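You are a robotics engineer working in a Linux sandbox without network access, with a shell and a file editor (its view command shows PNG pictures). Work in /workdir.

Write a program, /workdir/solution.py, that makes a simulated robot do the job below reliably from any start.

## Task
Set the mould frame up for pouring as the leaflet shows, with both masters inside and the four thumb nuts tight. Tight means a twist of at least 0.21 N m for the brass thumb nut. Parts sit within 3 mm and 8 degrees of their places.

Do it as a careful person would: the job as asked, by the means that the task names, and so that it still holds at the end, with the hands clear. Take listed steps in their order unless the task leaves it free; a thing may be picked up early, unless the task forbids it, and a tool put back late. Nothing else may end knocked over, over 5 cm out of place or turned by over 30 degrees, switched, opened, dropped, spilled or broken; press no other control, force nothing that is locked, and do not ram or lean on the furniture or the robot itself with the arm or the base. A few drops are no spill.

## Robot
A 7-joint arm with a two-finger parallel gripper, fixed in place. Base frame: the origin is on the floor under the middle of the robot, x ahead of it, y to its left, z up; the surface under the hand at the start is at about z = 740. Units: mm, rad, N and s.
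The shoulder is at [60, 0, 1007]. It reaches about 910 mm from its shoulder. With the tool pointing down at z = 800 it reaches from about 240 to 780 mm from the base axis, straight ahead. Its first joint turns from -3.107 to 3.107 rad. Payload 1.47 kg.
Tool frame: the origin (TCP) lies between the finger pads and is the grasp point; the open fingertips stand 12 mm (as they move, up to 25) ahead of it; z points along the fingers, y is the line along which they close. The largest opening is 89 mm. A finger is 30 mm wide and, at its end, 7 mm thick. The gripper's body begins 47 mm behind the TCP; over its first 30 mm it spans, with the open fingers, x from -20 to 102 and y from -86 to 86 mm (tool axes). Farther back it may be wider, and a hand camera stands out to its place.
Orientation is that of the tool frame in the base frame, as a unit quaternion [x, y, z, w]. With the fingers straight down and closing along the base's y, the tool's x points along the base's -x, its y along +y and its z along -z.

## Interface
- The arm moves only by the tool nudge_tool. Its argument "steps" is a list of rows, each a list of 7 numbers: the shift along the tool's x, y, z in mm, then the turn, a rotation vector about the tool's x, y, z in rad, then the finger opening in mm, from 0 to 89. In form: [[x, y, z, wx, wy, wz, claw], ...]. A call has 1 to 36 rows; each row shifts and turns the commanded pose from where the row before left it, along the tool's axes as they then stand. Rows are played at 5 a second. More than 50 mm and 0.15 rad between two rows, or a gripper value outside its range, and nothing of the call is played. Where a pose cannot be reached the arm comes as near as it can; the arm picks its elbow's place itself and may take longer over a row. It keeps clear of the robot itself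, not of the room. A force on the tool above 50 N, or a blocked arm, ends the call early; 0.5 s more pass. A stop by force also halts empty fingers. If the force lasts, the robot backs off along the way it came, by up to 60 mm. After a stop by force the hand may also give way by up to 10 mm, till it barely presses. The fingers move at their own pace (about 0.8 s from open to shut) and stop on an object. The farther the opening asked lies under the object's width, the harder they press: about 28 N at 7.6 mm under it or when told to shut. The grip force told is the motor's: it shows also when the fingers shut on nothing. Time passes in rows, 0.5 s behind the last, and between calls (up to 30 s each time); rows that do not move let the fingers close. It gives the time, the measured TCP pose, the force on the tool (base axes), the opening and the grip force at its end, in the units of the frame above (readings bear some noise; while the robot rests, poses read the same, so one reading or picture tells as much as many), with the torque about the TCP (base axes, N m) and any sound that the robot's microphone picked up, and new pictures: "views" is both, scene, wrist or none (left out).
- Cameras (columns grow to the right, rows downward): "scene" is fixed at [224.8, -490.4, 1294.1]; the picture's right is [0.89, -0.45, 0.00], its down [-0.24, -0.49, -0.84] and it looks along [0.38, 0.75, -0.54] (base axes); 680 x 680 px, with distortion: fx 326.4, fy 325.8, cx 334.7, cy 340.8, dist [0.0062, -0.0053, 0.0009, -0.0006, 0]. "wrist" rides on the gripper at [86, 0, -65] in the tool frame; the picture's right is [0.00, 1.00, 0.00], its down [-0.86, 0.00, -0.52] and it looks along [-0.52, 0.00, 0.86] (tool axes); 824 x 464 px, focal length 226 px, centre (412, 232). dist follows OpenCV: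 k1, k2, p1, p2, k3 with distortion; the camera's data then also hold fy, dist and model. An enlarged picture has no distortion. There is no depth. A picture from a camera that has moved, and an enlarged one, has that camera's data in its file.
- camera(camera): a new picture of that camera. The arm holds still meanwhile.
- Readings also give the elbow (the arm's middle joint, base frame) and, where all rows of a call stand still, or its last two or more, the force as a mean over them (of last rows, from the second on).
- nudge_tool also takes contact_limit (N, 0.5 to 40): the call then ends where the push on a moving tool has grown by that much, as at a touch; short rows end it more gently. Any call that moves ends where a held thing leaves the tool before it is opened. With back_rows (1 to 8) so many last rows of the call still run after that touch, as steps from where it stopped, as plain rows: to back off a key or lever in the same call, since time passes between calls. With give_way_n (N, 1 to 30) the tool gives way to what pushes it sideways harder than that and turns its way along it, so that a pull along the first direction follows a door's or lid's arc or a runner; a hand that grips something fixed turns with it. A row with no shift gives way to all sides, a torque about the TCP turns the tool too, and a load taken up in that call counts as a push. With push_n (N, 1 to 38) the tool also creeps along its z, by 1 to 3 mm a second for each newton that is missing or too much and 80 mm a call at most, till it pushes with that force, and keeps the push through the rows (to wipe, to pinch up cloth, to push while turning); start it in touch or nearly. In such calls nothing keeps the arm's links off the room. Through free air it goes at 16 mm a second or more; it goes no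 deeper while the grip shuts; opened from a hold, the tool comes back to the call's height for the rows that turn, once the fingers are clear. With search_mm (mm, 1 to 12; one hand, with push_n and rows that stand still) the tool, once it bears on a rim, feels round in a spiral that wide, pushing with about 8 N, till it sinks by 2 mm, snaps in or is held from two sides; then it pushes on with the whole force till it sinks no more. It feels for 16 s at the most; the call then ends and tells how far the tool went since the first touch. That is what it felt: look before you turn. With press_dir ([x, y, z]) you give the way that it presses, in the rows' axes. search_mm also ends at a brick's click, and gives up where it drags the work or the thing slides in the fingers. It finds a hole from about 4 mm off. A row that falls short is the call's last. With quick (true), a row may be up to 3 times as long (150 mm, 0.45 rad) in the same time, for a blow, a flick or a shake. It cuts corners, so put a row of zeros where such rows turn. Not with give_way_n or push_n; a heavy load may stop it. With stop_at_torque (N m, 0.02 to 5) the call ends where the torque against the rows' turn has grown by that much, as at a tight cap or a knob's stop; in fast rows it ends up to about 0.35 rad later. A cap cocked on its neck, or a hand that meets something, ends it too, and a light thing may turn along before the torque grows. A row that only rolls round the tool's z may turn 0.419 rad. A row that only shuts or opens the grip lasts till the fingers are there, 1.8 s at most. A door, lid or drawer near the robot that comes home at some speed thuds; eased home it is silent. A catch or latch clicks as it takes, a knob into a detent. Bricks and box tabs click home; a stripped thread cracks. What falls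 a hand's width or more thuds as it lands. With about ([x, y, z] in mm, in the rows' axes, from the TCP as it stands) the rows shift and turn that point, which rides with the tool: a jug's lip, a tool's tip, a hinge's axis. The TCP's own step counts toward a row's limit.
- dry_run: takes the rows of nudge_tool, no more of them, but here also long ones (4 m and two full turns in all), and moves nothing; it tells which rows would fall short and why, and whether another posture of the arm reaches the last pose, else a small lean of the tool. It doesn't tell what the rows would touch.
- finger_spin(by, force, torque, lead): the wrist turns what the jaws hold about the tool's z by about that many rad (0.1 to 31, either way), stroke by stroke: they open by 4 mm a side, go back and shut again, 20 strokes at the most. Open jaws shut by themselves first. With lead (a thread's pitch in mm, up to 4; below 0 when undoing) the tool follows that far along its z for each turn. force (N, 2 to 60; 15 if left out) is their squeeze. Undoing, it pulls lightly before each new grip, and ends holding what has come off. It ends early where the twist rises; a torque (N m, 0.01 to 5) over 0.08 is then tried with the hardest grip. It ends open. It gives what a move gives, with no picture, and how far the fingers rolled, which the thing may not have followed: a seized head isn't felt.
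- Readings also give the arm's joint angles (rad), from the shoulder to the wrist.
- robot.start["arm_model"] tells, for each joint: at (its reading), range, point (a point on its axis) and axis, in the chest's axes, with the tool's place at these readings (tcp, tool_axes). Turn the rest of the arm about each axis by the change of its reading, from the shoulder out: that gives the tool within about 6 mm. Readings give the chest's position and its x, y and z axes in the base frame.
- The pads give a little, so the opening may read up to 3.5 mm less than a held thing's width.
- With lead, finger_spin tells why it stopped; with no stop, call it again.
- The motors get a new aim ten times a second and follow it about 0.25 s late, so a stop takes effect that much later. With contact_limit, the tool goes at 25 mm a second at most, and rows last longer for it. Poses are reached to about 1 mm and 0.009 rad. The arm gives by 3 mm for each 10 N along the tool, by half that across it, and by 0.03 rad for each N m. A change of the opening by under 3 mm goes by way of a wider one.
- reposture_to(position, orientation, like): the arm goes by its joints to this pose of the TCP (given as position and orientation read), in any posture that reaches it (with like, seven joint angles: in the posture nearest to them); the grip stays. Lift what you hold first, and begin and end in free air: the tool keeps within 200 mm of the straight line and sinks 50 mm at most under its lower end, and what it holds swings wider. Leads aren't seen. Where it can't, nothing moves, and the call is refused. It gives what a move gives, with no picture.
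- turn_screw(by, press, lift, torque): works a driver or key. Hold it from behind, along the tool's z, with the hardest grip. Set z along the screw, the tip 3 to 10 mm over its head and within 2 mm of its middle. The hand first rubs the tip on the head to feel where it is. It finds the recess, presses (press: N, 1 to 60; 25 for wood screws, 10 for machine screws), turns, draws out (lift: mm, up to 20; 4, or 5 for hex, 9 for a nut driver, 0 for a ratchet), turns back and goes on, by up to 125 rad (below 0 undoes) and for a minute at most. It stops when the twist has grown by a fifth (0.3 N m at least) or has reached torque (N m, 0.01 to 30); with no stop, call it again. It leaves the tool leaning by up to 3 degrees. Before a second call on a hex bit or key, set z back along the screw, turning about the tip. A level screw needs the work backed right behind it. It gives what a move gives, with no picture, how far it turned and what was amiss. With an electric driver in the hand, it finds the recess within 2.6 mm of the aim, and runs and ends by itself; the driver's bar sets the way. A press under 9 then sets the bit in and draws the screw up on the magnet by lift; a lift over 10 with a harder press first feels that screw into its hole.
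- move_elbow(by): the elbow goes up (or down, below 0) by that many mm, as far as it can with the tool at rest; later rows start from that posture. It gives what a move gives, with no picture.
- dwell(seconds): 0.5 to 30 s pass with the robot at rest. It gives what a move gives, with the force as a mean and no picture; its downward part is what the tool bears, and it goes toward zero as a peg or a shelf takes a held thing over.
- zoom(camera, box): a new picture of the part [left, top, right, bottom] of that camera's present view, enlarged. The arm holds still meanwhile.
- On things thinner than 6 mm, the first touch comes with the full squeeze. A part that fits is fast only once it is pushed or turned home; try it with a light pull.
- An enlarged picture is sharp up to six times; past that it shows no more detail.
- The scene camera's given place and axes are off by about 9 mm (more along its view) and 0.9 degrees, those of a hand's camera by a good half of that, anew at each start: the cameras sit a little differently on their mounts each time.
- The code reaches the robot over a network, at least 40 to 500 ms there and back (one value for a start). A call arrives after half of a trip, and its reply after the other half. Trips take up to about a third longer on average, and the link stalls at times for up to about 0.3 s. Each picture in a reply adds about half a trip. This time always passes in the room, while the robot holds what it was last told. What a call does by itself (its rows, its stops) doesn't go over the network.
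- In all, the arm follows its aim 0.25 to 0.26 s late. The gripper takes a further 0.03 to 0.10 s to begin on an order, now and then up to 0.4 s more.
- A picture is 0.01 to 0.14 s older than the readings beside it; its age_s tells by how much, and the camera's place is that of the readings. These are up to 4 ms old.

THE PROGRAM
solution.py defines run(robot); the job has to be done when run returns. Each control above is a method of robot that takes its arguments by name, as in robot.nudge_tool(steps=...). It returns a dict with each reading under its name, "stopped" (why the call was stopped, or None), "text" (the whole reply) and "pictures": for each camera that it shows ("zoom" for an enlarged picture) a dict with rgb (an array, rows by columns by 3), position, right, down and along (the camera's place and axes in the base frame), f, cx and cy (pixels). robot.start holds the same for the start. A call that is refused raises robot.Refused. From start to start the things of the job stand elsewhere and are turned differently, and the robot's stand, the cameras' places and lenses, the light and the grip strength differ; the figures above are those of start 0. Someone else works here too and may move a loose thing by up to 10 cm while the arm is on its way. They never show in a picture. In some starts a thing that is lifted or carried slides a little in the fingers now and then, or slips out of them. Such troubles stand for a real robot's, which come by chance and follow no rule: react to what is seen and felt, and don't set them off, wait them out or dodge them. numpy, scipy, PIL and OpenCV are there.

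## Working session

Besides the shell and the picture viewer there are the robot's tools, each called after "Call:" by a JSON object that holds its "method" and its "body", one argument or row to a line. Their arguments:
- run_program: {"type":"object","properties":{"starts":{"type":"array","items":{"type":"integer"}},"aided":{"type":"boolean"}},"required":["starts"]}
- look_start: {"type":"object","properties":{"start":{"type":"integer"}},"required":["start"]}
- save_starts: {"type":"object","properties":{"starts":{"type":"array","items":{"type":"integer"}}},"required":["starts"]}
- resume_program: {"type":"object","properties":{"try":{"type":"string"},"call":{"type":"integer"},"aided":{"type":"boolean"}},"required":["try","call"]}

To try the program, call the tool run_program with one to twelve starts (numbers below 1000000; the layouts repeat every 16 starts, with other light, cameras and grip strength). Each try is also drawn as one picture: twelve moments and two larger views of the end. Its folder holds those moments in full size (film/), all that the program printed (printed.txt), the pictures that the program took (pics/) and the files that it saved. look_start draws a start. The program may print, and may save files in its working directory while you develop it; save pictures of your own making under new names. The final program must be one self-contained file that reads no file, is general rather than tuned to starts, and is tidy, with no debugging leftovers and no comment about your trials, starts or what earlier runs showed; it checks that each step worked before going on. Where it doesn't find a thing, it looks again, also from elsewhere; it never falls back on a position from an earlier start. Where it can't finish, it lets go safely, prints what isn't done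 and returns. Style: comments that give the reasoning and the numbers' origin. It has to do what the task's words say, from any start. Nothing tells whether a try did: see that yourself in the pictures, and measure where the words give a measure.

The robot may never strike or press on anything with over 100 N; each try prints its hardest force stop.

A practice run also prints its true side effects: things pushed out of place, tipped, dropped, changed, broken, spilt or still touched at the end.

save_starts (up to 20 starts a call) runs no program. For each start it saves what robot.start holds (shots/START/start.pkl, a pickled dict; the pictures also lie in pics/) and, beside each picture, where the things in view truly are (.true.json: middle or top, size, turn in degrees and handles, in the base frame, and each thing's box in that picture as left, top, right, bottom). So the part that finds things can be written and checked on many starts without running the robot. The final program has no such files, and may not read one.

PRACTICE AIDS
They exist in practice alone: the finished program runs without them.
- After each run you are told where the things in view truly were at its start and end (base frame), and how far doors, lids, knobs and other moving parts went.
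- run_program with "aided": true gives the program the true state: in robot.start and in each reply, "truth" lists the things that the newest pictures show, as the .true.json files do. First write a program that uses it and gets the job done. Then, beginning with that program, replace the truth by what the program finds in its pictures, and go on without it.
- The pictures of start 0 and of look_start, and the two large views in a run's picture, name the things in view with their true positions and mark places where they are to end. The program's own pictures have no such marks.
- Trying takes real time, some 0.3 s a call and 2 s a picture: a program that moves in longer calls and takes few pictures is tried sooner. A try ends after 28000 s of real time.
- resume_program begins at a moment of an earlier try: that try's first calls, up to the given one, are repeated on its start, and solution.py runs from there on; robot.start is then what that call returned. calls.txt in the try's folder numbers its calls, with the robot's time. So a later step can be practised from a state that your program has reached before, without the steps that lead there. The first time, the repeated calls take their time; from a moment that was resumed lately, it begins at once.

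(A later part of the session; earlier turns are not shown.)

```bash
cd /workdir && cat dev/src/i_work.py
```

```text
# ---------------------------------------------------------------------------------------------------------------------
# Picking up and fitting
# ---------------------------------------------------------------------------------------------------------------------

class Seat:
    """A part's place in the mould frame, and how far the part sinks from the first possible touch till it is home."""

    def __init__(self, kind, spot, height, depth, yaw=0.0):
        self.kind, self.pose, self.depth = kind, upright((*spot, height), yaw), depth


# The leaflet's steps 2 to 9. The nuts are taken crosswise, so that they draw the plate down evenly.
STEPS = [[Seat(KEY, hole, SEAT, 8) for hole in KEY_HOLES],
         [Seat(ACORN, (24, 0), SEAT, 8), Seat(TOADSTOOL, (-22, 0), SEAT, 8)],
         [Seat(POST, rod, SEAT, ROD_TOP - SEAT) for rod in RODS],
         [Seat(SHORT_WALL, (x, 0), SEAT, 60, np.pi / 2) for x in (-65, 65)],
         [Seat(LONG_WALL, (0, y), SEAT, 60) for y in (-50, 50)],
         [Seat(PLATE, (0, 0), PLATE_SEAT, ROD_TOP - PLATE_SEAT)],
         [Seat(NUT, RODS[i], PLATE_TOP, ROD_TOP - PLATE_TOP) for i in (0, 3, 1, 2)],
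         [Seat(FUNNEL, (0, 0), PLATE_TOP - 19, 19)]]

PITCH = 1.0  # the rods are M6
THREAD = 6.0  # how high over the plate a nut rests on the start of the thread
TIGHT = 0.3  # N m; the task asks for 0.21, and the wrist's reading has 0.02 of noise


def squared(hold, kind):
    """A part's pose in the tool frame once the flat pads have centred it and pressed it square."""
    axis = unit(hold.R[:, 2] * (1, 0, 1))
    pose = hold.turned(np.cross(hold.R[:, 2], axis), hold(Z * kind.waist))
    if kind.period:
        pose = pose @ Pose(R=turn(Z * wrap(heading(pose.R[1]), np.pi / 2)))
    return Pose(pose.p * (1, 0, 1), pose.R)


class Fitter:
    def __init__(self, robot):
        self.robot, self.arm = robot, Arm(robot)
        self.bench = Bench(self.arm)
        self.eye = self.bench.eye
        self.done = []

    def pick(self, thing):
        arm, bench, kind = self.arm, self.bench, thing.kind
        for spare in (14, 7):
            hand = Hand(kind.width + spare)
            tool = bench.obstacles(thing).best_of(grips_on(thing), hand)
            if tool:
                break
        else:
            raise Trouble(f"the hand can't get at a {kind.name}")
        grip = thing.pose.inv() @ tool
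        bench.travel(hand.raised(tool), kind.width + spare)
        arm.move(hand.raised(tool, thing.pose(kind.solid.corners)[:, 2].max() + 8), 25)
        fit = bench.refit(thing, (2, 2, 0, 0, 0, 0.04 * bool(kind.period)))
        DBG(kind.name, thing.pose.p.round(), 'seen', (fit.pose.p - thing.pose.p).round(1), round(fit.quality, 2), round(fit.seen, 2), 'tilt', round(180 - grip.lean / DEG), 'gap', bench.obstacles(thing).gaps(hand, tool)[1:].min().round(1))
        if fit.quality < kind.good:
            raise Trouble(f"a {kind.name} is not where it was")
        thing.pose = fit.pose
        tool = thing.pose @ grip
        if arm.move(tool, 5, contact_limit=4):
            raise Trouble(f"the hand touched something on its way down to a {kind.name}")
        arm.settle(tool, 0.6, 0.7, 0.01, 2)
        arm.grip(kind.width - 9)
        DBG('   width', arm.width, arm.force.round(1), (arm.tool.p - tool.p).round(1), arm.reply['grasp_force'])
        if abs(arm.width - kind.width) > 3:
            arm.grip(kind.width + spare)
            raise Trouble(f"the fingers did not close on a {kind.name}")
        bench.loose.remove(thing)
        thing.pose = squared(arm.tool.inv() @ thing.pose, kind)
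        bench.load = thing
        arm.move(arm.tool.shifted(20 * Z), 7)

    def check_load(self):
        """Looks how the part sits in the fingers: as it was taken, or slid down."""
        load, arm = self.bench.load, self.arm
        held = Thing(load.kind, arm.tool @ load.pose)
        view = self.eye.look(np.r_[held.surroundings, held.surroundings - 8 * Z])
        if not self.bench.holds():
            raise Trouble(f"a {load.kind.name} has left the fingers")
        guess = view.hand @ load.pose
        axes = np.column_stack([np.cross(view.hand.R[:, 1], guess.R[:, 2]), view.hand.R[:, 1], guess.R[:, 2]])
        pivot, roll = guess(Z * load.kind.waist), 0.003 * bool(load.kind.period)
        firm = Fit(load.kind, [view], guess, (0.5, 0.3, 0.2, 0.003, 0.005, roll), axes, pivot)
        slid = Fit(load.kind, [view], guess.shifted(-3 * Z), (0.7, 0.3, 4, 0.003, 0.02, roll), axes, pivot)
        fit = slid if slid.quality > firm.quality + 0.06 and abs(slid.pose.p[2] - guess.p[2]) > 1.4 else firm
        DBG('   hold', *[(axes.T @ (f.pose.p - guess.p)).round(2) for f in (firm, slid)], (turn_vector(slid.pose.R @ guess.R.T) @ axes * 1e3).round()[1], round(firm.quality, 2), round(slid.quality, 2), 'SLID' * (fit is slid))
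        load.pose = view.hand.inv() @ fit.pose

    def let_go(self):
        """Opens the fingers and draws them straight up off the part; returns the part as it stands."""
        arm, bench, part = self.arm, self.bench, self.bench.load
        part.pose, bench.load = arm.tool @ part.pose, None
        arm.grip(part.kind.width + 6)
        return part

    def set_down(self):
        """Stands the part in the fingers upright on a free spot, where a straight grip can take it."""
        arm, bench, load = self.arm, self.bench, self.bench.load
        hand = Hand(load.kind.width + 6, load)
        choices = [(upright(spot + Z * 3, yaw) @ load.pose.inv(), cost)
                   for spot, cost in bench.free_spots(load.kind.radius) for yaw in np.arange(0, 360, 30) * DEG]
        tool = bench.obstacles().best_of(choices, hand)
        if tool is None:
            raise Trouble(f"there is no room to set a {load.kind.name} down")
        bench.travel(hand.raised(tool))
        spot = upright((tool @ load.pose).p, (tool @ load.pose).yaw)
        self.check_load()
        tool = spot @ load.pose.inv()
        arm.move(tool.shifted(Z * 8), 20)
        arm.settle(tool.shifted(Z * 2), 2, 1.5, 0.007, 3)
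        arm.move(tool.shifted(-Z * 5), 1.2, contact_limit=2)
        DBG('   set down', arm.tool(load.pose.p).round(1), bool(arm.reply['stopped']))
        part = self.let_go()
        part.pose = upright(np.r_[part.pose.p[:2], TABLE], part.pose.yaw)
        bench.loose.append(part)
        return part

    def place(self, seat):
        arm, bench, load = self.arm, self.bench, self.bench.load
        kind = load.kind
        spots = [bench.base.pose @ seat.pose @ upright((0, 0, 0), yaw) for yaw in turns_of(kind)]
        tools = [spot @ load.pose.inv() for spot in spots]
        # A nut needs the wrist far from its stops, to be spun.
        tool = bench.obstacles().best_of([(tool, 0) for tool in tools if kind is not NUT or 0.5 < roll_and_swing(tool)[0] < 1.4],
                                         Hand(kind.width + 6))
        if tool is None:
            raise Trouble(f"the hand has no room to fit a {kind.name}")
        spot = bench.base.pose.inv() @ tool @ load.pose
        bench.travel(Hand(arm.width, load).raised(tool))
        view = bench.check_base()
        self.check_load()
        goal = bench.base.pose @ spot @ load.pose.inv()
        if kind is NUT:
            rod = Thing(ROD_TIP, bench.base.pose @ spot)
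            fit = Fit(ROD_TIP, [view], rod.pose, (0.8, 0.8, 0, 0, 0, 0))
            DBG('   rod', (fit.pose.p - rod.pose.p).round(2), round(fit.quality, 2), round(fit.seen, 2))
            goal = goal.shifted((fit.pose.p - rod.pose.p) * (fit.quality > 0.6))  # the plate has 1 mm of play on the rods
            self.find_hole(goal, seat.depth)
            felt_home = self.screw_down(goal)
        else:
            self.find_hole(goal, seat.depth)
            felt_home = self.push_home(goal)
            self.let_go()
        load.pose = bench.base.pose @ spot
        bench.fitted.append(load)
        self.check_seated(load, felt_home)

    def check_seated(self, part, felt_home):
        """Looks whether the part is all the way down in its place; if it is not, it counts as a loose part again."""
        bench = self.bench
        for side in (None, -1.6, 1.6):
            view = bench.look_down_on(bench.base.pose(Z * 50), 190, 85, side)
            bench.check_base(view)
            fit = bench.refit(part, (0.6, 0.6, 3 if felt_home else 6, 0, 0, 0.02 * bool(part.kind.period)), view)
            DBG('   sits', (fit.pose.p - part.pose.p).round(2), round(fit.quality, 2), round(fit.seen, 2))
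            # The fit's height is good to about 1.7 mm.
            if fit.quality > part.kind.good and fit.pose.p[2] - part.pose.p[2] < (3.5 if felt_home else 2):
                return
        bench.fitted.remove(part)
        if fit.quality > part.kind.good:
            part.pose = fit.pose
            bench.loose.append(part)
            self.pick(part)
        raise Trouble(f"a {part.kind.name} does not sit in its place")

    def short_of(self, goal):
        """Where the foot of the part in the fingers is, from where the goal puts it."""
        foot = self.bench.load.pose.p
        return self.arm.tool(foot) - goal(foot)

    def find_hole(self, goal, rim):
        """Lowers the part till its foot is under the height inside; if it lands on the rim, feels round for the way in.

        The base is loose and slides at 3 to 5 N, so the robot's own search, which pushes with 8 N, would drag it.
        """
        arm = self.arm
        arm.move(goal.shifted(Z * (rim + 15)), 20)
        if not arm.move(goal.shifted(Z * (rim + 3)), 3, contact_limit=4):
            arm.settle(goal.shifted(Z * (rim + 3)), 0.5, 1, 0.007, 3, point=self.bench.load.pose.p)
            arm.move(arm.tool.shifted(-7 * Z), 1.2, contact_limit=3)
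        log = [self.short_of(goal).round(1)]
        for k in range(30):
            if not self.bench.holds():
                break
            if self.short_of(goal)[2] < rim - 1.7:
                DBG('   touch', k, *log[:1], *log[1:][-2:])
                return
            shift = (level(2.4 * k) * 0.33 * np.sqrt(k) - self.short_of(goal)) * (1, 1, 0)
            arm.play([arm.tool.shifted(shift * s) for s in (0.35, 0.7, 1)], push_n=2.5,
                     press_dir=[float(v) for v in -arm.tool.R[2]])
            log.append(self.short_of(goal).round(1))
        DBG('   touch', *log)
        raise Trouble(f"a {self.bench.load.kind.name} finds no way into its place")

    def push_home(self, goal):
        """Pushes the part down; tells if it got all the way. One that has slid in the fingers is home sooner."""
        arm = self.arm
        for _ in range(4):
            height = self.short_of(goal)[2]
            arm.move(arm.tool.shifted(-Z * (height - 0.5)), 4 if height > 12 else 1.5, contact_limit=8)
            DBG('   down', self.short_of(goal).round(1), arm.force.round(), bool(arm.reply['stopped']), 'tool', (self.short_of(goal) @ arm.tool.R)[:2].round(1))
            if self.short_of(goal)[2] < 1.6:
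                return True
        return False

    def screw_down(self, goal):
        """Works the nut down the rod's plain tip on to the thread, then spins it tight; tells if that went as it should."""
        arm, bench = self.arm, self.bench
        for _ in range(4):
            foot, start = arm.tool(bench.load.pose.p), arm.tool
            arm.play([start.turned(-Z * 0.12 * a, foot) for a in (1, 2, 3, 4, 5, 4, 3, 2, 1, 0)], push_n=2)
            DBG('   started', self.short_of(goal).round(1), arm.force.round(1), arm.reply['stopped'])
            if self.short_of(goal)[2] < THREAD + 1.2 and arm.force[2] > 0.8 or self.short_of(goal)[2] < THREAD - 2.5:
                break
        if not bench.holds() or abs(self.short_of(goal)[2] - THREAD - 0.75) > 3.25:
            raise Trouble("a thumb nut has not gone on its rod")
        bench.load, rolled = None, 0
        for _ in range(5):
            why = arm.note(self.robot.finger_spin(by=31, lead=PITCH, torque=TIGHT))
            arm.claw = arm.width
            rolled += arm.reply["fingers rolled"]
            DBG('   spun', round(rolled, 1), arm.reply['strokes'], (arm.tool.p - goal.p).round(1), np.round(arm.reply['joint angles'], 1), why)
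            if why:
                return rolled > 30 and "torque asked" in why
            height = goal.p[2] + max(0, THREAD - PITCH * rolled / 2 / np.pi)
            arm.move(Pose(np.r_[arm.tool.p[:2], height], tool_axes(arm.tool.yaw)))
            arm.unwind(-1, -0.7)
            arm.lift_elbow()
        return False

    def fill(self, seat):
        arm, bench = self.arm, self.bench
        for attempt in range(4):
            try:
                if not bench.load:
                    parts = [thing for thing in bench.loose if thing.kind is seat.kind]
                    if not parts:
                        raise Trouble(f"no {seat.kind.name} is to be seen")
                    self.pick(min(parts, key=lambda part: norm(part.pose.p - SHOULDER)))
                if bench.load.pose.lean < np.pi - 0.1 and seat.kind is not FUNNEL:
                    self.pick(self.set_down())
                self.place(seat)
                self.done.append(seat)
                DUMP(self)
                return
            except Trouble as trouble:
                DBG('TROUBLE', trouble, '|', arm.reply['stopped'], arm.width)
                if attempt == 3:
                    raise
                if not bench.holds():
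                    bench.load = None
                    bench.survey()
                    if bench.lacking():
                        DUMP(self)
                        raise

    def work(self):
        bench = self.bench
        if not any(bench.study_base(bench.find_base()) for _ in range(3)):
            raise Trouble("the camera could not be calibrated on the mould frame")
        bench.survey()
        DUMP(self)
        for step in STEPS:
            for seat in step:
                self.fill(seat)


def run(robot):
    Fitter(robot).work()
```

```bash
cd /workdir && cat dev/src/h_bench.py
```

```text
# ---------------------------------------------------------------------------------------------------------------------
# Getting to know the bench
# ---------------------------------------------------------------------------------------------------------------------

LOOSE_KINDS = (KEY, TOADSTOOL, POST, FUNNEL, NUT, BLOCK, ACORN)  # those with the most telling colours first


class Bench:
    """What stands where on the table, kept up to date by looking; and moving about above it."""

    def __init__(self, arm):
        self.arm, self.eye = arm, Eye(arm)
        self.base = self.leaflet = None
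        self.loose = []  # parts not yet fitted, and their stands
        self.fitted = []  # parts in the mould
        self.load = None  # the part in the fingers, its pose being in the tool frame

    def things(self, but=None):
        return [thing for thing in (self.base, self.leaflet, *self.loose, *self.fitted) if thing is not but]

    def obstacles(self, but=None):
        return Obstacles(self.things(but), self.leaflet.pose)

    def hiders(self, view, near, but=None):
        """The solids, with their poses, that might stand between the camera and this point."""
        things = self.things(but)
        if self.load and self.load is not but:
            things.append(Thing(self.load.kind, view.hand @ self.load.pose))
        return [(thing.kind.solid, thing.pose) for thing in things
                if norm((thing.middle - near)[:2]) < thing.kind.radius + 130]

    def travel(self, goal, opening=None):
        """Goes up to where the hand is above everything, and on to this pose, which has to be as high."""
        hand = Hand(self.arm.width, self.load)
        start = hand.raised(self.arm.tool)
        if start.p[2] > self.arm.tool.p[2] + 3 and self.arm.move(start, 25):
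            raise Trouble("the arm was stopped on its way up: " + self.arm.reply["stopped"])
        self.arm.lift_elbow()
        self.arm.claw = opening or self.arm.claw
        if self.arm.play(self.obstacles().route(hand, self.arm.tool, goal)):
            raise Trouble("the arm was stopped on its way: " + self.arm.reply["stopped"])

    def find_base(self):
        """Looks out over the table from close to the robot till the base is seen; returns that view."""
        arm = self.arm
        arm.unwind(-2.5, 2.5)  # near its stops, the roll's sign can't be told from the tool's pose
        side, ahead = np.sign(roll_and_swing(arm.tool)[0]), bearing(arm.tool.p)
        for out, swing in ((320, 0), (400, 0), (340, 0.5), (340, -0.5), (340, 1.0), (340, -1.0)):
            way = level(ahead + swing)
            arm.move(Pose(SHOULDER + way * out + Z * 70, tool_axes(ahead + swing + side * 2.8)))
            view = self.eye.look()
            fit = spot_base(view, np.r_[(SHOULDER + way * (out + 100))[:2], TABLE], 400, 12)
            if fit.quality > 0.55 and fit.seen > 0.6:
                self.base = Thing(BASE, upright(np.r_[fit.pose.p[:2], TABLE]))
                return view
        raise Trouble("the mould frame is nowhere to be seen")

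    def study_base(self, first_view):
        """Calibrates the camera on the base from all sides, and finds the leaflet behind it.

        The hand stays right over the base meanwhile, where the job itself needs free room.
        """
        arm, eye = self.arm, self.eye
        side, fits, wides = np.sign(roll_and_swing(arm.tool)[0]), [], [first_view]
        for roll, tilt, distance, aside in ((2.7, 0, 300, 0), (2.7, 0, 200, 60), (1.57, -0.3, 210, 0), (1.0, 0.3, 190, -50),
                                            (0, 0.45, 220, 0), (-1.57, 0.5, 200, 0), (-1.2, 0, 200, -50),
                                            (-2.7, 0, 200, -60), (-2.7, -0.15, 290, 0)):
            floor = self.base.pose.p + Z * FLOOR_TOP
            goal = eye.aimed(floor, bearing(floor) + side * roll, tilt, distance, 0.08)
            arm.move(Hand(arm.width).raised(goal.shifted(goal.R[:, 1] * aside * side), CRUISE + 10))
            arm.lift_elbow()
            if abs(roll) > 2:
                wides.append(eye.look())
            fit = spot_base(eye.look(floor + box(77, 77, 0)), self.base.pose.p, 25, 3 if fits else 12)
            if fit.quality < 0.65 or fits and norm((fit.pose.p - floor)[:2]) > 12:
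                fit = spot_base(eye.look(), self.base.pose.p, 130, 12)
                if fit.quality > 0.55 and norm((fit.pose.p - floor)[:2]) > 12:  # someone has moved it
                    self.base.pose, fits = upright(np.r_[fit.pose.p[:2], TABLE]), []
                continue
            fits.append(fit)
            self.base.pose, scatter = calibrate(eye, fits)
        leaflet = spot_leaflet(wides) if len(fits) > 5 and scatter < 2 else None
        if leaflet:
            self.leaflet = Thing(LEAFLET, leaflet)
            eye.gains = eye.gains * 200 / paper_colour(wides, leaflet)
        return bool(leaflet)

    def look_from(self, depth, side, yaw):
        """A wide view from high over this spot of the table (in the leaflet's frame), as far as the arm reaches."""
        out = self.leaflet.pose((depth, side, 0)) - SHOULDER
        p = np.r_[SHOULDER[:2] + unit(out[:2]) * np.clip(norm(out[:2]), 280, 630), TABLE + 225]
        roll = np.clip(wrap(self.leaflet.pose.yaw + yaw - bearing(p)), -2.7, 2.7)
        goal, hand, obstacles = Pose(p, tool_axes(bearing(p) + roll)), Hand(self.arm.width, self.load), self.obstacles()
        for _ in range(8):
            if obstacles.gaps(hand, goal).min() < 20:
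                goal = goal.shifted(-20 * self.leaflet.pose.R[:, 0])
        self.travel(goal)
        return self.eye.look()

    def look_down_on(self, point, height, half, roll=None):
        """An enlarged view of a square round the point, from this high straight above it."""
        hand = Hand(self.arm.width, self.load)
        roll = roll_and_swing(self.arm.tool)[0] if roll is None else roll
        choices = [(self.eye.aimed(point, bearing(point) + yaw, tilt, height, 0.543 - tilt), 0.05 * abs(yaw - roll))
                   for yaw in np.arange(-2.5, 2.6, 0.25) for tilt in (0.25,)]
        goal = self.obstacles().best_of(choices, hand)
        if goal is None:
            raise Trouble("the camera can't be brought over a spot")
        self.travel(hand.raised(goal))
        return self.eye.look(point + box(half, half, 0))

    def holds(self):
        """Whether the part that was taken is still between the fingers; the pads give by up to 3.5 mm."""
        return bool(self.load) and self.arm.width > self.load.kind.width - 3.5

    def refit(self, thing, spread, view=None):
        view = view or self.eye.look(thing.surroundings)
        return Fit(thing.kind, [view], thing.pose, spread, hiders=self.hiders(view, thing.middle, thing))

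    def check_base(self, view=None):
        """Follows the mould, which stands loose, by its floor or, once that is on, its top plate; returns the view."""
        mark = next((thing for thing in self.fitted if thing.kind is PLATE), self.base)
        kind = FLOOR if mark is self.base else PLATE
        view = view or self.eye.look(Thing(kind, mark.pose).surroundings)
        fit = Fit(kind, [view], mark.pose, (2, 2, 0, 0, 0, 0.02), hiders=self.hiders(view, mark.middle, mark))
        DBG('   base', (fit.pose.p - mark.pose.p).round(2), round(wrap(fit.pose.yaw - mark.pose.yaw) * 1e3), round(fit.quality, 2), round(fit.seen, 2))
        if fit.seen > 0.2:
            if fit.quality < 0.4:
                raise Trouble("the mould frame is not where it was")
            shift = fit.pose @ mark.pose.inv()
            for thing in (self.base, *self.fitted):
                thing.pose = upright(shift.p, shift.yaw) @ thing.pose
        return view

    def free_spots(self, radius):
        """Spots of the table within easy reach that have most room round them, each with a cost."""
        spots = self.leaflet.pose([(depth, side, 0) for depth in range(-260, -60, 20) for side in range(-320, 321, 20)])
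        points = np.concatenate(self.obstacles().points)[::5, :2]
        room = np.array([norm(points - spot[:2]).min() for spot in spots]) - radius
        reach = norm((spots - SHOULDER)[:, :2])
        costs = 60 / np.clip(room, 1, 70) + abs(reach - 480) / 400
        return [(spots[i], costs[i]) for i in np.argsort(costs)[:40] if room[i] > 12 and reach[i] < 640]

    def lacking(self):
        """The kinds of which fewer are known than the job has."""
        known = [thing.kind for thing in self.loose + self.fitted + [self.load] * bool(self.load)]
        return [kind for kind in (*LOOSE_KINDS, PLATE, SHORT_WALL, LONG_WALL)
                if kind is not BLOCK and known.count(kind) < kind.count]

    def survey(self):
        """Finds all that is not in the mould yet; what is missed is looked for again from other sides."""
        self.arm.grip(max(self.arm.claw, self.arm.width) + 4)
        self.travel(Hand(self.arm.width).raised(self.arm.tool))
        self.arm.grip(WIDE_OPEN)
        views = []
        for stations in ([(-100, 330, -2.7), (-140, 170, -2.9), (-140, 0, -2.7), (-140, -170, 2.9), (-100, -340, 2.7)],
                         [(30, -400, -1.6), (-230, -300, 0), (-220, 0, 0), (-230, 300, 0), (30, 380, 1.6)]):
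            if roll_and_swing(self.arm.tool)[0] * stations[0][1] < 0:
                stations.reverse()
            views += [self.look_from(*station) for station in stations]
            self.take_stock(views)
            DBG('survey lacks', [k.name for k in self.lacking()], len(self.loose))
            if not self.lacking():
                break

    def find_rack(self, near):
        """The rack and its walls, from a look that is repeated till it is from right above them."""
        for _ in range(3):
            found = spot_rack(self.look_down_on(near + Z * 40, 220, 95), near)
            if not found or norm(found[0].pose.p - near) < 20:
                break
            near = found[0].pose.p
        return found

    def take_stock(self, views):
        self.loose, leaflet = [], self.leaflet.pose
        for kind in (PLATE, RACK, *LOOSE_KINDS):
            wanted = kind.count - sum(thing.kind is kind for thing in self.fitted)
            for spot, _ in likely_spots(kind, views, leaflet)[:14] if wanted else []:
                near = nearest_views(views, spot + Z * kind.height / 2, leaflet)
                if not wanted or not near or any(thing.covers(spot) for thing in self.things()):
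                    continue
                hiders = self.hiders(near[0], spot)
                if kind is RACK:
                    found = self.find_rack(spot)
                else:
                    fit = spot_plate(near, spot, hiders) if kind is PLATE else fit_standing(kind, near, spot, 2.5, hiders)
                    found = [Thing(kind, fit.pose)] if fit.quality > kind.good else []
                    if found and kind is PLATE and fit.pose.p[2] > TABLE + 8:
                        found.append(Thing(CRADLE, fit.pose.shifted(-Z * CRADLE.height)))
                self.loose += found
                wanted -= bool(found)
```

```bash
cd /workdir && cat dev/src/a_head.py dev/src/b_parts.py dev/src/c_arm.py
```

```text
"""Sets the mould frame up for pouring, in the leaflet's order.

Keys, masters, corner posts, short walls, long walls, top plate, thumb nuts, funnel.

All finding is done with the wrist camera, whose mount is first calibrated on the mould's floor. Things are found
roughly by colour in wide pictures, then to a few tenths of a millimetre by fitting their outline in enlarged ones.
Each part is looked at before the grasp, in the fingers and in its place. Units: mm, rad, N, s.
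"""
import functools
import itertools

import cv2
import numpy as np
from scipy.optimize import least_squares
from scipy.spatial import ConvexHull
from scipy.spatial.transform import Rotation

X, Y, Z = np.eye(3)
DEG = np.pi / 180


class Trouble(Exception):
    """A step did not work out; the text says which and how."""


# ---------------------------------------------------------------------------------------------------------------------
# Geometry
# ---------------------------------------------------------------------------------------------------------------------

def norm(v):
    return np.linalg.norm(v, axis=-1)


def unit(v):
    return v / np.maximum(norm(v), 1e-9)[..., None]


def wrap(angle, period=2 * np.pi):
    return (angle + period / 2) % period - period / 2


def turn(vector):
    return cv2.Rodrigues(np.asarray(vector, float))[0]


def turn_vector(matrix):
    return Rotation.from_matrix(matrix).as_rotvec()


def level(angle):
    """The horizontal unit vector with this heading."""
    return np.array([np.cos(angle), np.sin(angle), 0.0])


def heading(v):
    return np.arctan2(v[1], v[0])


class Pose:
    """A rigid frame: place p and axes R (as columns). Calling it takes points from that frame to its parent."""

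    def __init__(self, p=(0, 0, 0), R=np.eye(3)):
        self.p, self.R = np.array(p, float), np.array(R, float)

    def __call__(self, points):
        return np.asarray(points, float) @ self.R.T + self.p

    def __matmul__(self, other):
        return Pose(self(other.p), self.R @ other.R)

    def inv(self):
        return Pose(-self.p @ self.R, self.R.T)

    def shifted(self, by):
        return Pose(self.p + by, self.R)

    def turned(self, vector, about):
        R = turn(vector)
        return Pose(R @ (self.p - about) + about, R @ self.R)

    @property
    def yaw(self):
        return heading(self.R[:, 0])

    @property
    def lean(self):
        """The angle between its z axis and straight up."""
        return np.arccos(np.clip(self.R[2, 2], -1, 1))


def upright(p, yaw=0.0):
    return Pose(p, turn(Z * yaw))


def tool_axes(yaw, tilt=0.0):
    """Fingers down with the camera toward the heading yaw, then swung by tilt toward the camera's side."""
    return turn(Z * yaw) @ np.diag([1.0, -1.0, -1.0]) @ turn(Y * tilt)


def box(x, y, z):
    """The corners of a box; each extent is (from, to) or a half width."""
    return np.array(list(itertools.product(*[(-e, e) if np.isscalar(e) else e for e in (x, y, z)])), float)


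def lathe(*profile, sides=32):
    """The corners of a convex solid of revolution with this (radius, height) profile."""
    ring = np.array([level(a) for a in np.arange(sides) * 2 * np.pi / sides])
    return np.concatenate([ring * r + Z * h for r, h in profile])


class Solid:
    """A shape made of convex pieces, each given by its corners."""

    def __init__(self, *pieces):
        self.pieces = pieces
        self.hulls = [ConvexHull(piece) for piece in pieces]
        self.planes = [np.unique(hull.equations.round(5), axis=0) for hull in self.hulls]
        self.corners = np.concatenate(pieces)
        self.middle = (self.corners.min(0) + self.corners.max(0)) / 2
        self.size = np.ptp(self.corners, axis=0)

    def hides(self, eye, points, margin=0.0):
        """Which points lie behind the solid, grown by margin, for this eye (all in the solid's frame)."""
        hidden = np.zeros(len(points), bool)
        for planes in self.planes:
            outside = planes[:, :3] @ eye + planes[:, 3] - margin
            closing = (eye - points) @ planes[:, :3].T
            crossing = outside / np.where(abs(closing) < 1e-9, 1e-9, closing)
            enters = np.where(closing >= 0, crossing, 0).max(1)
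            leaves = np.where(closing < 0, crossing, 1).min(1)
            hidden |= np.maximum(enters, 0) < np.minimum(leaves, 1)
        return hidden

    def skin(self, spacing):
        """Points that cover the surface, at most about this far apart."""
        points = []
        for piece, hull in zip(self.pieces, self.hulls):
            for a, b, c in piece[hull.simplices]:
                n = int(max(norm(b - a), norm(c - a), norm(c - b)) / spacing * 1.5) + 1
                i, j = np.nonzero(np.add.outer(np.arange(n + 1), np.arange(n + 1)) <= n)
                points.append(a + np.outer(i / n, b - a) + np.outer(j / n, c - a))
        points = np.concatenate([self.corners] + points)
        return points[np.unique(np.round(points / spacing * 1.3), axis=0, return_index=True)[1]]


# ---------------------------------------------------------------------------------------------------------------------
# The hand and the things of the job
# ---------------------------------------------------------------------------------------------------------------------

def gripper_boxes(opening):
    """The hand as boxes (frame, half sizes) in the tool frame, measured in pictures of it from two sides."""
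    tip, half = tip_reach(opening), opening / 2

    def block(x, y, z):
        corners = box(x, y, z)
        return Pose(corners.mean(0)), np.ptp(corners, axis=0) / 2

    def link(a, b, wide):
        a, b = np.array([0, *a]), np.array([0, *b])
        return Pose((a + b) / 2, turn(X * np.arctan2(*(b - a)[:0:-1]))), np.array([wide, norm(b - a) / 2 + 5, 6])

    boxes = [block(22, 52, (-70, -47)), block(38, 52, (-190, -70)),  # body
             block((-57, -30), 25, (-120, -78)),  # connector
             block((66, 110), 16, (-102, -55)), block((30, 80), 6, (-125, -80)),  # camera and its bracket
             block(48, 48, (-300, -190))]  # wrist
    knuckle = np.array([52 + 0.3 * opening, -38 - 0.3 * opening])
    for side in (1, -1):
        inner, outer = (side * (half + 11), tip - 46), (side * (half + 26), tip - 61)
        boxes += [block(15.5, (side * half, side * (half + 7)), (tip - 39, tip)),  # pad
                  block(8, (side * (half + 7), side * (half + 13.5)), (tip - 46, tip - 8)),  # its backing
                  link(inner, (side * 20, -76), 14), link(inner, outer, 9), link(outer, knuckle * (side, 1), 9)]
    return boxes


@functools.cache
def gripper_solid(opening):
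    """What the hand's own camera can see of the hand."""
    boxes = gripper_boxes(opening)
    return Solid(*[frame(box(*half)) for frame, half in boxes[:1] + boxes[6:]])


def rim(height, depth, outlines=(), holes=(), spacing=3.0):
    """Points along the edges of a level face, the way out of the face at each, and how deep its side walls go.

    An outline is a list of corners with the face on its left; a hole is (x, y, radius).
    """
    points, outward = [], []
    for corners in outlines:
        corners = np.array([(*corner, height) for corner in corners], float)
        for a, b in zip(corners, np.roll(corners, -1, 0)):
            n = max(2, int(norm(b - a) / spacing))
            points += [a + (b - a) * (i + 1) / (n + 1) for i in range(n)]
            outward += [np.cross(unit(b - a), Z)] * n
    for x, y, radius in holes:
        n = max(16, int(2 * np.pi * radius / spacing))
        for angle in np.arange(n) * 2 * np.pi / n:
            points.append((x, y, height) + radius * level(angle))
            outward.append(-level(angle))
    return np.array(points), np.array(outward), depth


def mirrored(*corners):
    """The whole outline of a shape with two mirror lines, from its corners in the first quadrant."""
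    half = list(corners) + [(-x, y) for x, y in corners[::-1]]
    return half + [(-x, -y) for x, y in half]


def chroma(colours):
    """Red and blue against green, as logarithms: these don't change with the brightness."""
    logs = np.log(colours + 6.0)
    return logs[..., 0] - logs[..., 1], logs[..., 2] - logs[..., 1]


def ramp(value, zero, one):
    return np.clip((value - zero) / (one - zero), 0, 1)


def tinted(*tints, strictness=1.0):
    """A function that tells how much colours lean from grey toward one of these (red, blue) chromas, from 0 to 1."""
    def likeness(colours):
        red, blue = chroma(colours)
        leans = [(red * r + blue * b - strictness * abs(red * b - blue * r)) / (r * r + b * b) for r, b in tints]
        return ramp(np.max(leans, axis=0), 0.25, 0.55)
    return likeness


def black(colours):
    red, blue = chroma(colours)
    return ramp(colours.max(-1), 115, 75) * ramp(np.hypot(red + 0.03, blue - 0.1), 0.35, 0.2)


def acrylic(colours):
    """The clear walls take about a seventh of the red out of what lies behind them."""
    red, blue = chroma(colours)
    return ramp(red + 0.3 * blue, -0.04, -0.085) * ramp(red, -0.42, -0.3) * ramp(abs(blue - 0.1), 0.16, 0.12)


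class Kind:
    """A sort of thing. Its frame has the origin under its middle and z up, as it stands in the mould."""

    count = 1
    period = 0.0  # it looks the same when turned by this; 0 if it is round
    rim = None  # the edges to fit, if not the silhouette
    samples = 140  # points on its silhouette
    distinct = 0.8  # how much it speaks against an edge that the far side has the thing's colour too
    good = 0.5  # the least quality of a fit that counts as seeing it
    marks = ()  # heights at which it shows its colour to the survey
    width = 0.0  # where the fingers take it
    tips = 0.0  # how high on it the fingertips stand in a straight grip
    waist = 0.0  # the height at which a slanting grip takes it
    across = 0.0  # the heading of the pads on it

    def __init__(self, name, solid, likeness, **more):
        self.name, self.solid, self.likeness, self.mark_likeness = name, solid, likeness, likeness
        self.radius, self.height = norm(solid.corners[:, :2]).max(), solid.corners[:, 2].max()
        self.__dict__.update(more)

    def skin(self):
        return self.solid.skin(np.clip(self.radius / 20, 3, 10))


# Sizes and colours were measured in calibrated, enlarged pictures of the parts; white paper has a brightness of 200.
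TABLE = 740.0
SEAT, FLOOR_TOP, PLATE_SEAT, PLATE_TOP, ROD_TOP = 16.5, 24.0, 76.5, 84.5, 97.0  # heights in the mould frame
RODS = [(x, y) for x in (-65, 65) for y in (-50, 50)]
KEY_HOLES = [(x, y) for x in (-40, 40) for y in (-30, 30)]
FLOOR_HOLES = [(x, y, 5.5) for x, y in KEY_HOLES] + [(-22, 0, 12.5), (24, 0, 9.5)]
RACK_SLOTS = (np.arange(4) - 1.5) * 36.7
LEAFLET_SLOPE = 60 * DEG
ROOM_WALL = 190.0  # behind the leaflet's foot, less 10 mm in case the stand is askew

FLOOR = Kind("mould floor", Solid(box(61.9, 46.9, (SEAT, FLOOR_TOP))), None,
             rim=rim(FLOOR_TOP, 8, [mirrored((61.9, 38.4), (53.4, 38.4), (53.4, 46.9))], FLOOR_HOLES))
BASE = Kind("mould frame base", Solid(box(85, 70, (0, SEAT)), *FLOOR.solid.pieces,
                                      *[lathe((3, SEAT), (3, ROD_TOP), sides=8) + (*rod, 0) for rod in RODS]), None)
LEAFLET_BOARD = Kind("leaflet", Solid(box((7, 307), 210, (-3, 0))), None,
                     rim=rim(0, 0, [[(7, -210), (307, -210), (307, 210), (7, 210)]], spacing=10))
LEAFLET = Kind("leaflet", Solid(np.r_[box((-4, 170), 214, 0), box((152, 170), 214, (270, 270))]), None)

WOOD = tinted((0.23, -0.33))
RACK = Kind("rack", Solid(box(44.5, 70.5, (0, 20))), acrylic, marks=(22, 40, 62))
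CRADLE = Kind("cradle", Solid(box((-49, -37), 70, (0, 14)), box((37, 49), 70, (0, 14))), WOOD)
BLOCK = Kind("wooden block", Solid(box(20, 20, (0, 30))), WOOD, period=np.pi / 2, marks=(10, 25), good=0.4)

KEY = Kind("blue key", Solid(lathe((4.5, 0), (5, 0.6), (5, 8)), lathe((6.9, 8), (6.9, 18.9), (5.7, 20.6), (3, 22))),
           tinted((-0.41, 0.46)), count=4, marks=(10, 17), width=14, tips=9.5, waist=14)
TOADSTOOL = Kind("toadstool master", Solid(lathe((11.8, 0), (11.8, 8), (12.7, 14), (10, 28)),
                                           lathe((16.2, 28.3), (16.2, 31.3), (12.5, 38), (7.1, 42), (2, 44.5))),
                 tinted((0.7, -0.07), (0.1, -0.25)), mark_likeness=tinted((0.7, -0.07)), marks=(32, 38),
                 width=33, tips=23.5, waist=30, good=0.25)
ACORN = Kind("acorn master", Solid(lathe((8.8, 0), (8.8, 10)), lathe((11.8, 10), (14, 15), (13.8, 20)),
                                   lathe((12.6, 20), (12.6, 31), (10.3, 36), (6, 40), (1, 44))),
             tinted((0.3, -0.52), (0.35, -0.2)), marks=(25, 35), width=25.2, tips=23.5, waist=28)
POST = Kind("corner post", Solid(box(5.4, 5.4, (0, 60)), *[box(3.9, 3.9, (0, 60)) + (x, y, 0)
                                                           for x in (-7.05, 7.05) for y in (-7.05, 7.05)]),
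            black, count=4, period=np.pi / 2, marks=(10, 30, 52), width=22, tips=33, waist=48, good=0.35,
            distinct=0.4)  # shadows are black too
SHORT_WALL, LONG_WALL = [Kind(name, Solid(box(half, 2.5, (0, 59))), acrylic, count=2, period=np.pi, samples=400,
                              width=5, tips=37, waist=48, good=0.35)
                         for name, half in (("short wall", 44), ("long wall", 59))]
PLATE = Kind("top plate", Solid(box(12, 37, (0, 8)), *[box(13, 37, (0, 8)) + X * x for x in (-65, 65)],
                                *[box(78, 13, (0, 8)) + Y * y for y in (-50, 50)]),
             tinted((-1.0, 0.1)), period=np.pi, width=24, tips=-4, waist=4, across=np.pi / 2,
             marks=(20,),
             rim=rim(8, 8, [mirrored((78, 63))] + [np.array(mirrored((20, 37))[::-1]) + (x, 0) for x in (-32, 32)],
                     [(*rod, 4.1) for rod in RODS] + [(0, 0, 5.7)]))
NUT = Kind("thumb nut", Solid(lathe((7, 0), (7, 4.3)), lathe((13.7, 4.3), (13.7, 13.4))),
           tinted((0.21, -0.92), strictness=1.5), count=4, marks=(7, 12), width=27.5, tips=3.5, waist=8.5, good=0.4,
           rim=rim(13.4, 9, [[13.7 * level(a)[:2] for a in np.arange(24) * 15 * DEG]], [(0, 0, 3.5)]))
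ROD_TIP = Kind("rod", Solid(lathe((3, 0), (3, 11.5), (2.2, 12.5), sides=16)), lambda colours: 1 - PLATE.likeness(colours))
FUNNEL = Kind("funnel", Solid(lathe((5, 0), (5, 19)), lathe((8.3, 19), (8.3, 23)),
                              lathe((8.3, 23), (20, 39.6), (20, 49.7))),
              tinted((0.75, -1.05), (0.42, -0.4)), mark_likeness=tinted((0.75, -1.05)), marks=(35, 45),
              width=39.5, tips=36, waist=44.5, good=0.35)


class Thing:
    """Something on the table or in the mould, where it was last seen."""

    def __init__(self, kind, pose):
        self.kind, self.pose = kind, pose

    @property
    def middle(self):
        return self.pose(self.kind.solid.middle)

    @property
    def surroundings(self):
        """The corners of a box round it with 6 mm to spare, to aim an enlarged picture at."""
        return self.pose(self.kind.solid.middle + box(*(self.kind.solid.size / 2 + 6)))

    def covers(self, spot):
        """Whether it stands over this spot of the table."""
        back = self.pose.inv()
        return Solid(self.kind.solid.corners).hides(back(spot + 500 * Z), back(spot[None] - Z))[0]


# ---------------------------------------------------------------------------------------------------------------------
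# The arm
# ---------------------------------------------------------------------------------------------------------------------

SHOULDER = np.array([60.0, 0.0, 1007.0])
WIDE_OPEN = 89.0
ROLL_LIMIT = 2.9  # the last joint ends at 3.05 rad either way


def tip_reach(opening):
    """How far the fingertips stand ahead of the TCP: 12 mm when wide open, and they swing on 55 mm links."""
    return np.sqrt(55.0 ** 2 - (opening / 2 - 9.0) ** 2) - 30.0


def bearing(p):
    return heading(p - SHOULDER)


def wrist_point(tool):
    """Where the forearm ends: by the arm model 247 mm behind the TCP and 76 mm off the tool's axis, robot side."""
    behind = tool.p - 247 * tool.R[:, 2]
    out = level(bearing(behind))
    return behind - 76 * unit(out - tool.R[:, 2] * (out @ tool.R[:, 2]))


def roll_and_swing(tool):
    """The tool's orientation as the wrist's roll (0: camera away from the robot) and a swing from straight down."""
    axis = np.cross(-Z, tool.R[:, 2])
    swing = unit(axis) * np.arctan2(norm(axis), -tool.R[2, 2])
    return wrap(heading(turn(-swing) @ tool.R[:, 0]) - bearing(tool.p)), swing


def in_reach(tool):
    """Upper arm and forearm together are 649 mm long by the arm model; under 180 mm the elbow folds up."""
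    wrist = wrist_point(tool) - SHOULDER
    return 165 < norm(wrist) < 643 and norm(wrist[:2]) > 110 and abs(roll_and_swing(tool)[0]) < ROLL_LIMIT


def way_between(a, b, step=45.0):
    """Poses from a to b on a straight line, one for each row, with the wrist rolling the way that its joint allows."""
    (roll_a, swing_a), (roll_b, swing_b) = roll_and_swing(a), roll_and_swing(b)
    for n in itertools.count(max(1, int(np.ceil(norm(b.p - a.p) / step)), int(abs(roll_b - roll_a) / 0.2))):
        way = [a]
        for s in np.arange(1, n + 1) / n:
            p = a.p + s * (b.p - a.p)
            yaw = bearing(p) + roll_a + s * (roll_b - roll_a)
            way.append(Pose(p, turn(swing_a + s * (swing_b - swing_a)) @ tool_axes(yaw)))
        if all(np.trace(c.R.T @ d.R) > 1 + 2 * np.cos(0.145) for c, d in zip(way, way[1:])):
            return way[1:]


class Arm:
    """Moves the tool by its measured pose and keeps the latest readings."""

    def __init__(self, robot):
        self.robot = robot
        self.claw = WIDE_OPEN
        self.note(robot.start)

    def note(self, reply):
        self.reply = reply
        self.tool = Pose(reply["position"], Rotation.from_quat(reply["orientation"]).as_matrix())
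        self.force = np.array(reply.get("mean force", reply["force"]), float)
        self.width = reply["grip_width"]
        return reply["stopped"]

    def play(self, way, **options):
        """Runs the tool through these poses, a row for each; returns why it was stopped, or None."""
        rows = []
        for a, b in zip([self.tool] + way, way):
            step = a.inv() @ b
            rows.append([round(float(v), 5) for v in (*step.p, *turn_vector(step.R), self.claw)])
        for first in range(0, len(rows), 36):
            if self.note(self.robot.nudge_tool(steps=rows[first:first + 36], **options)):
                return self.reply["stopped"]
            if "push_n" not in options and norm(self.tool.p - way[:first + 36][-1].p) > 9:
                raise Trouble("the arm fell short of a pose")
        return None

    def move(self, goal, step=45.0, **options):
        return self.play(way_between(self.tool, goal, step), **options)

    def rest(self):
        self.note(self.robot.dwell(seconds=0.5))

    def grip(self, opening):
        self.claw = float(np.clip(opening, 0, WIDE_OPEN))
        self.play([self.tool])

    def settle(self, goal, across=0.3, along=0.8, angle=0.004, tries=8, point=(0, 0, 0)):
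        """Corrects the pose until this point of the tool is where the goal puts it.

        A move ends some 0.4 mm off at random, and the joints stick on corrections under 1 mm till these add up, so it
        takes a few tries to land within a fit's play.
        """
        for _ in range(tries):
            miss = goal(point) - self.tool(point)
            twist = norm(turn_vector(goal.R @ self.tool.R.T))
            if norm(miss[:2]) < across and abs(miss[2]) < along and twist < angle:
                break
            self.move(goal if twist > angle / 2 else self.tool.shifted(miss))

    def lift_elbow(self):
        """The elbow drifts sideways over many moves, which uses up the wrist's roll; this brings it back up."""
        elbow = np.array(self.reply["elbow"]) - SHOULDER
        if abs(elbow @ level(bearing(wrist_point(self.tool)) + np.pi / 2)) > 75:
            self.note(self.robot.move_elbow(by=150))

    def unwind(self, low, high):
        """Rolls the tool till the last joint is between these angles."""
        last = self.reply["joint angles"][6]
        roll = np.clip(last, low, high) - last
        self.play([self.tool @ Pose(R=turn(Z * a)) for a in np.linspace(0, roll, int(np.ceil(abs(roll) / 0.14)) + 1)[1:]])
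```

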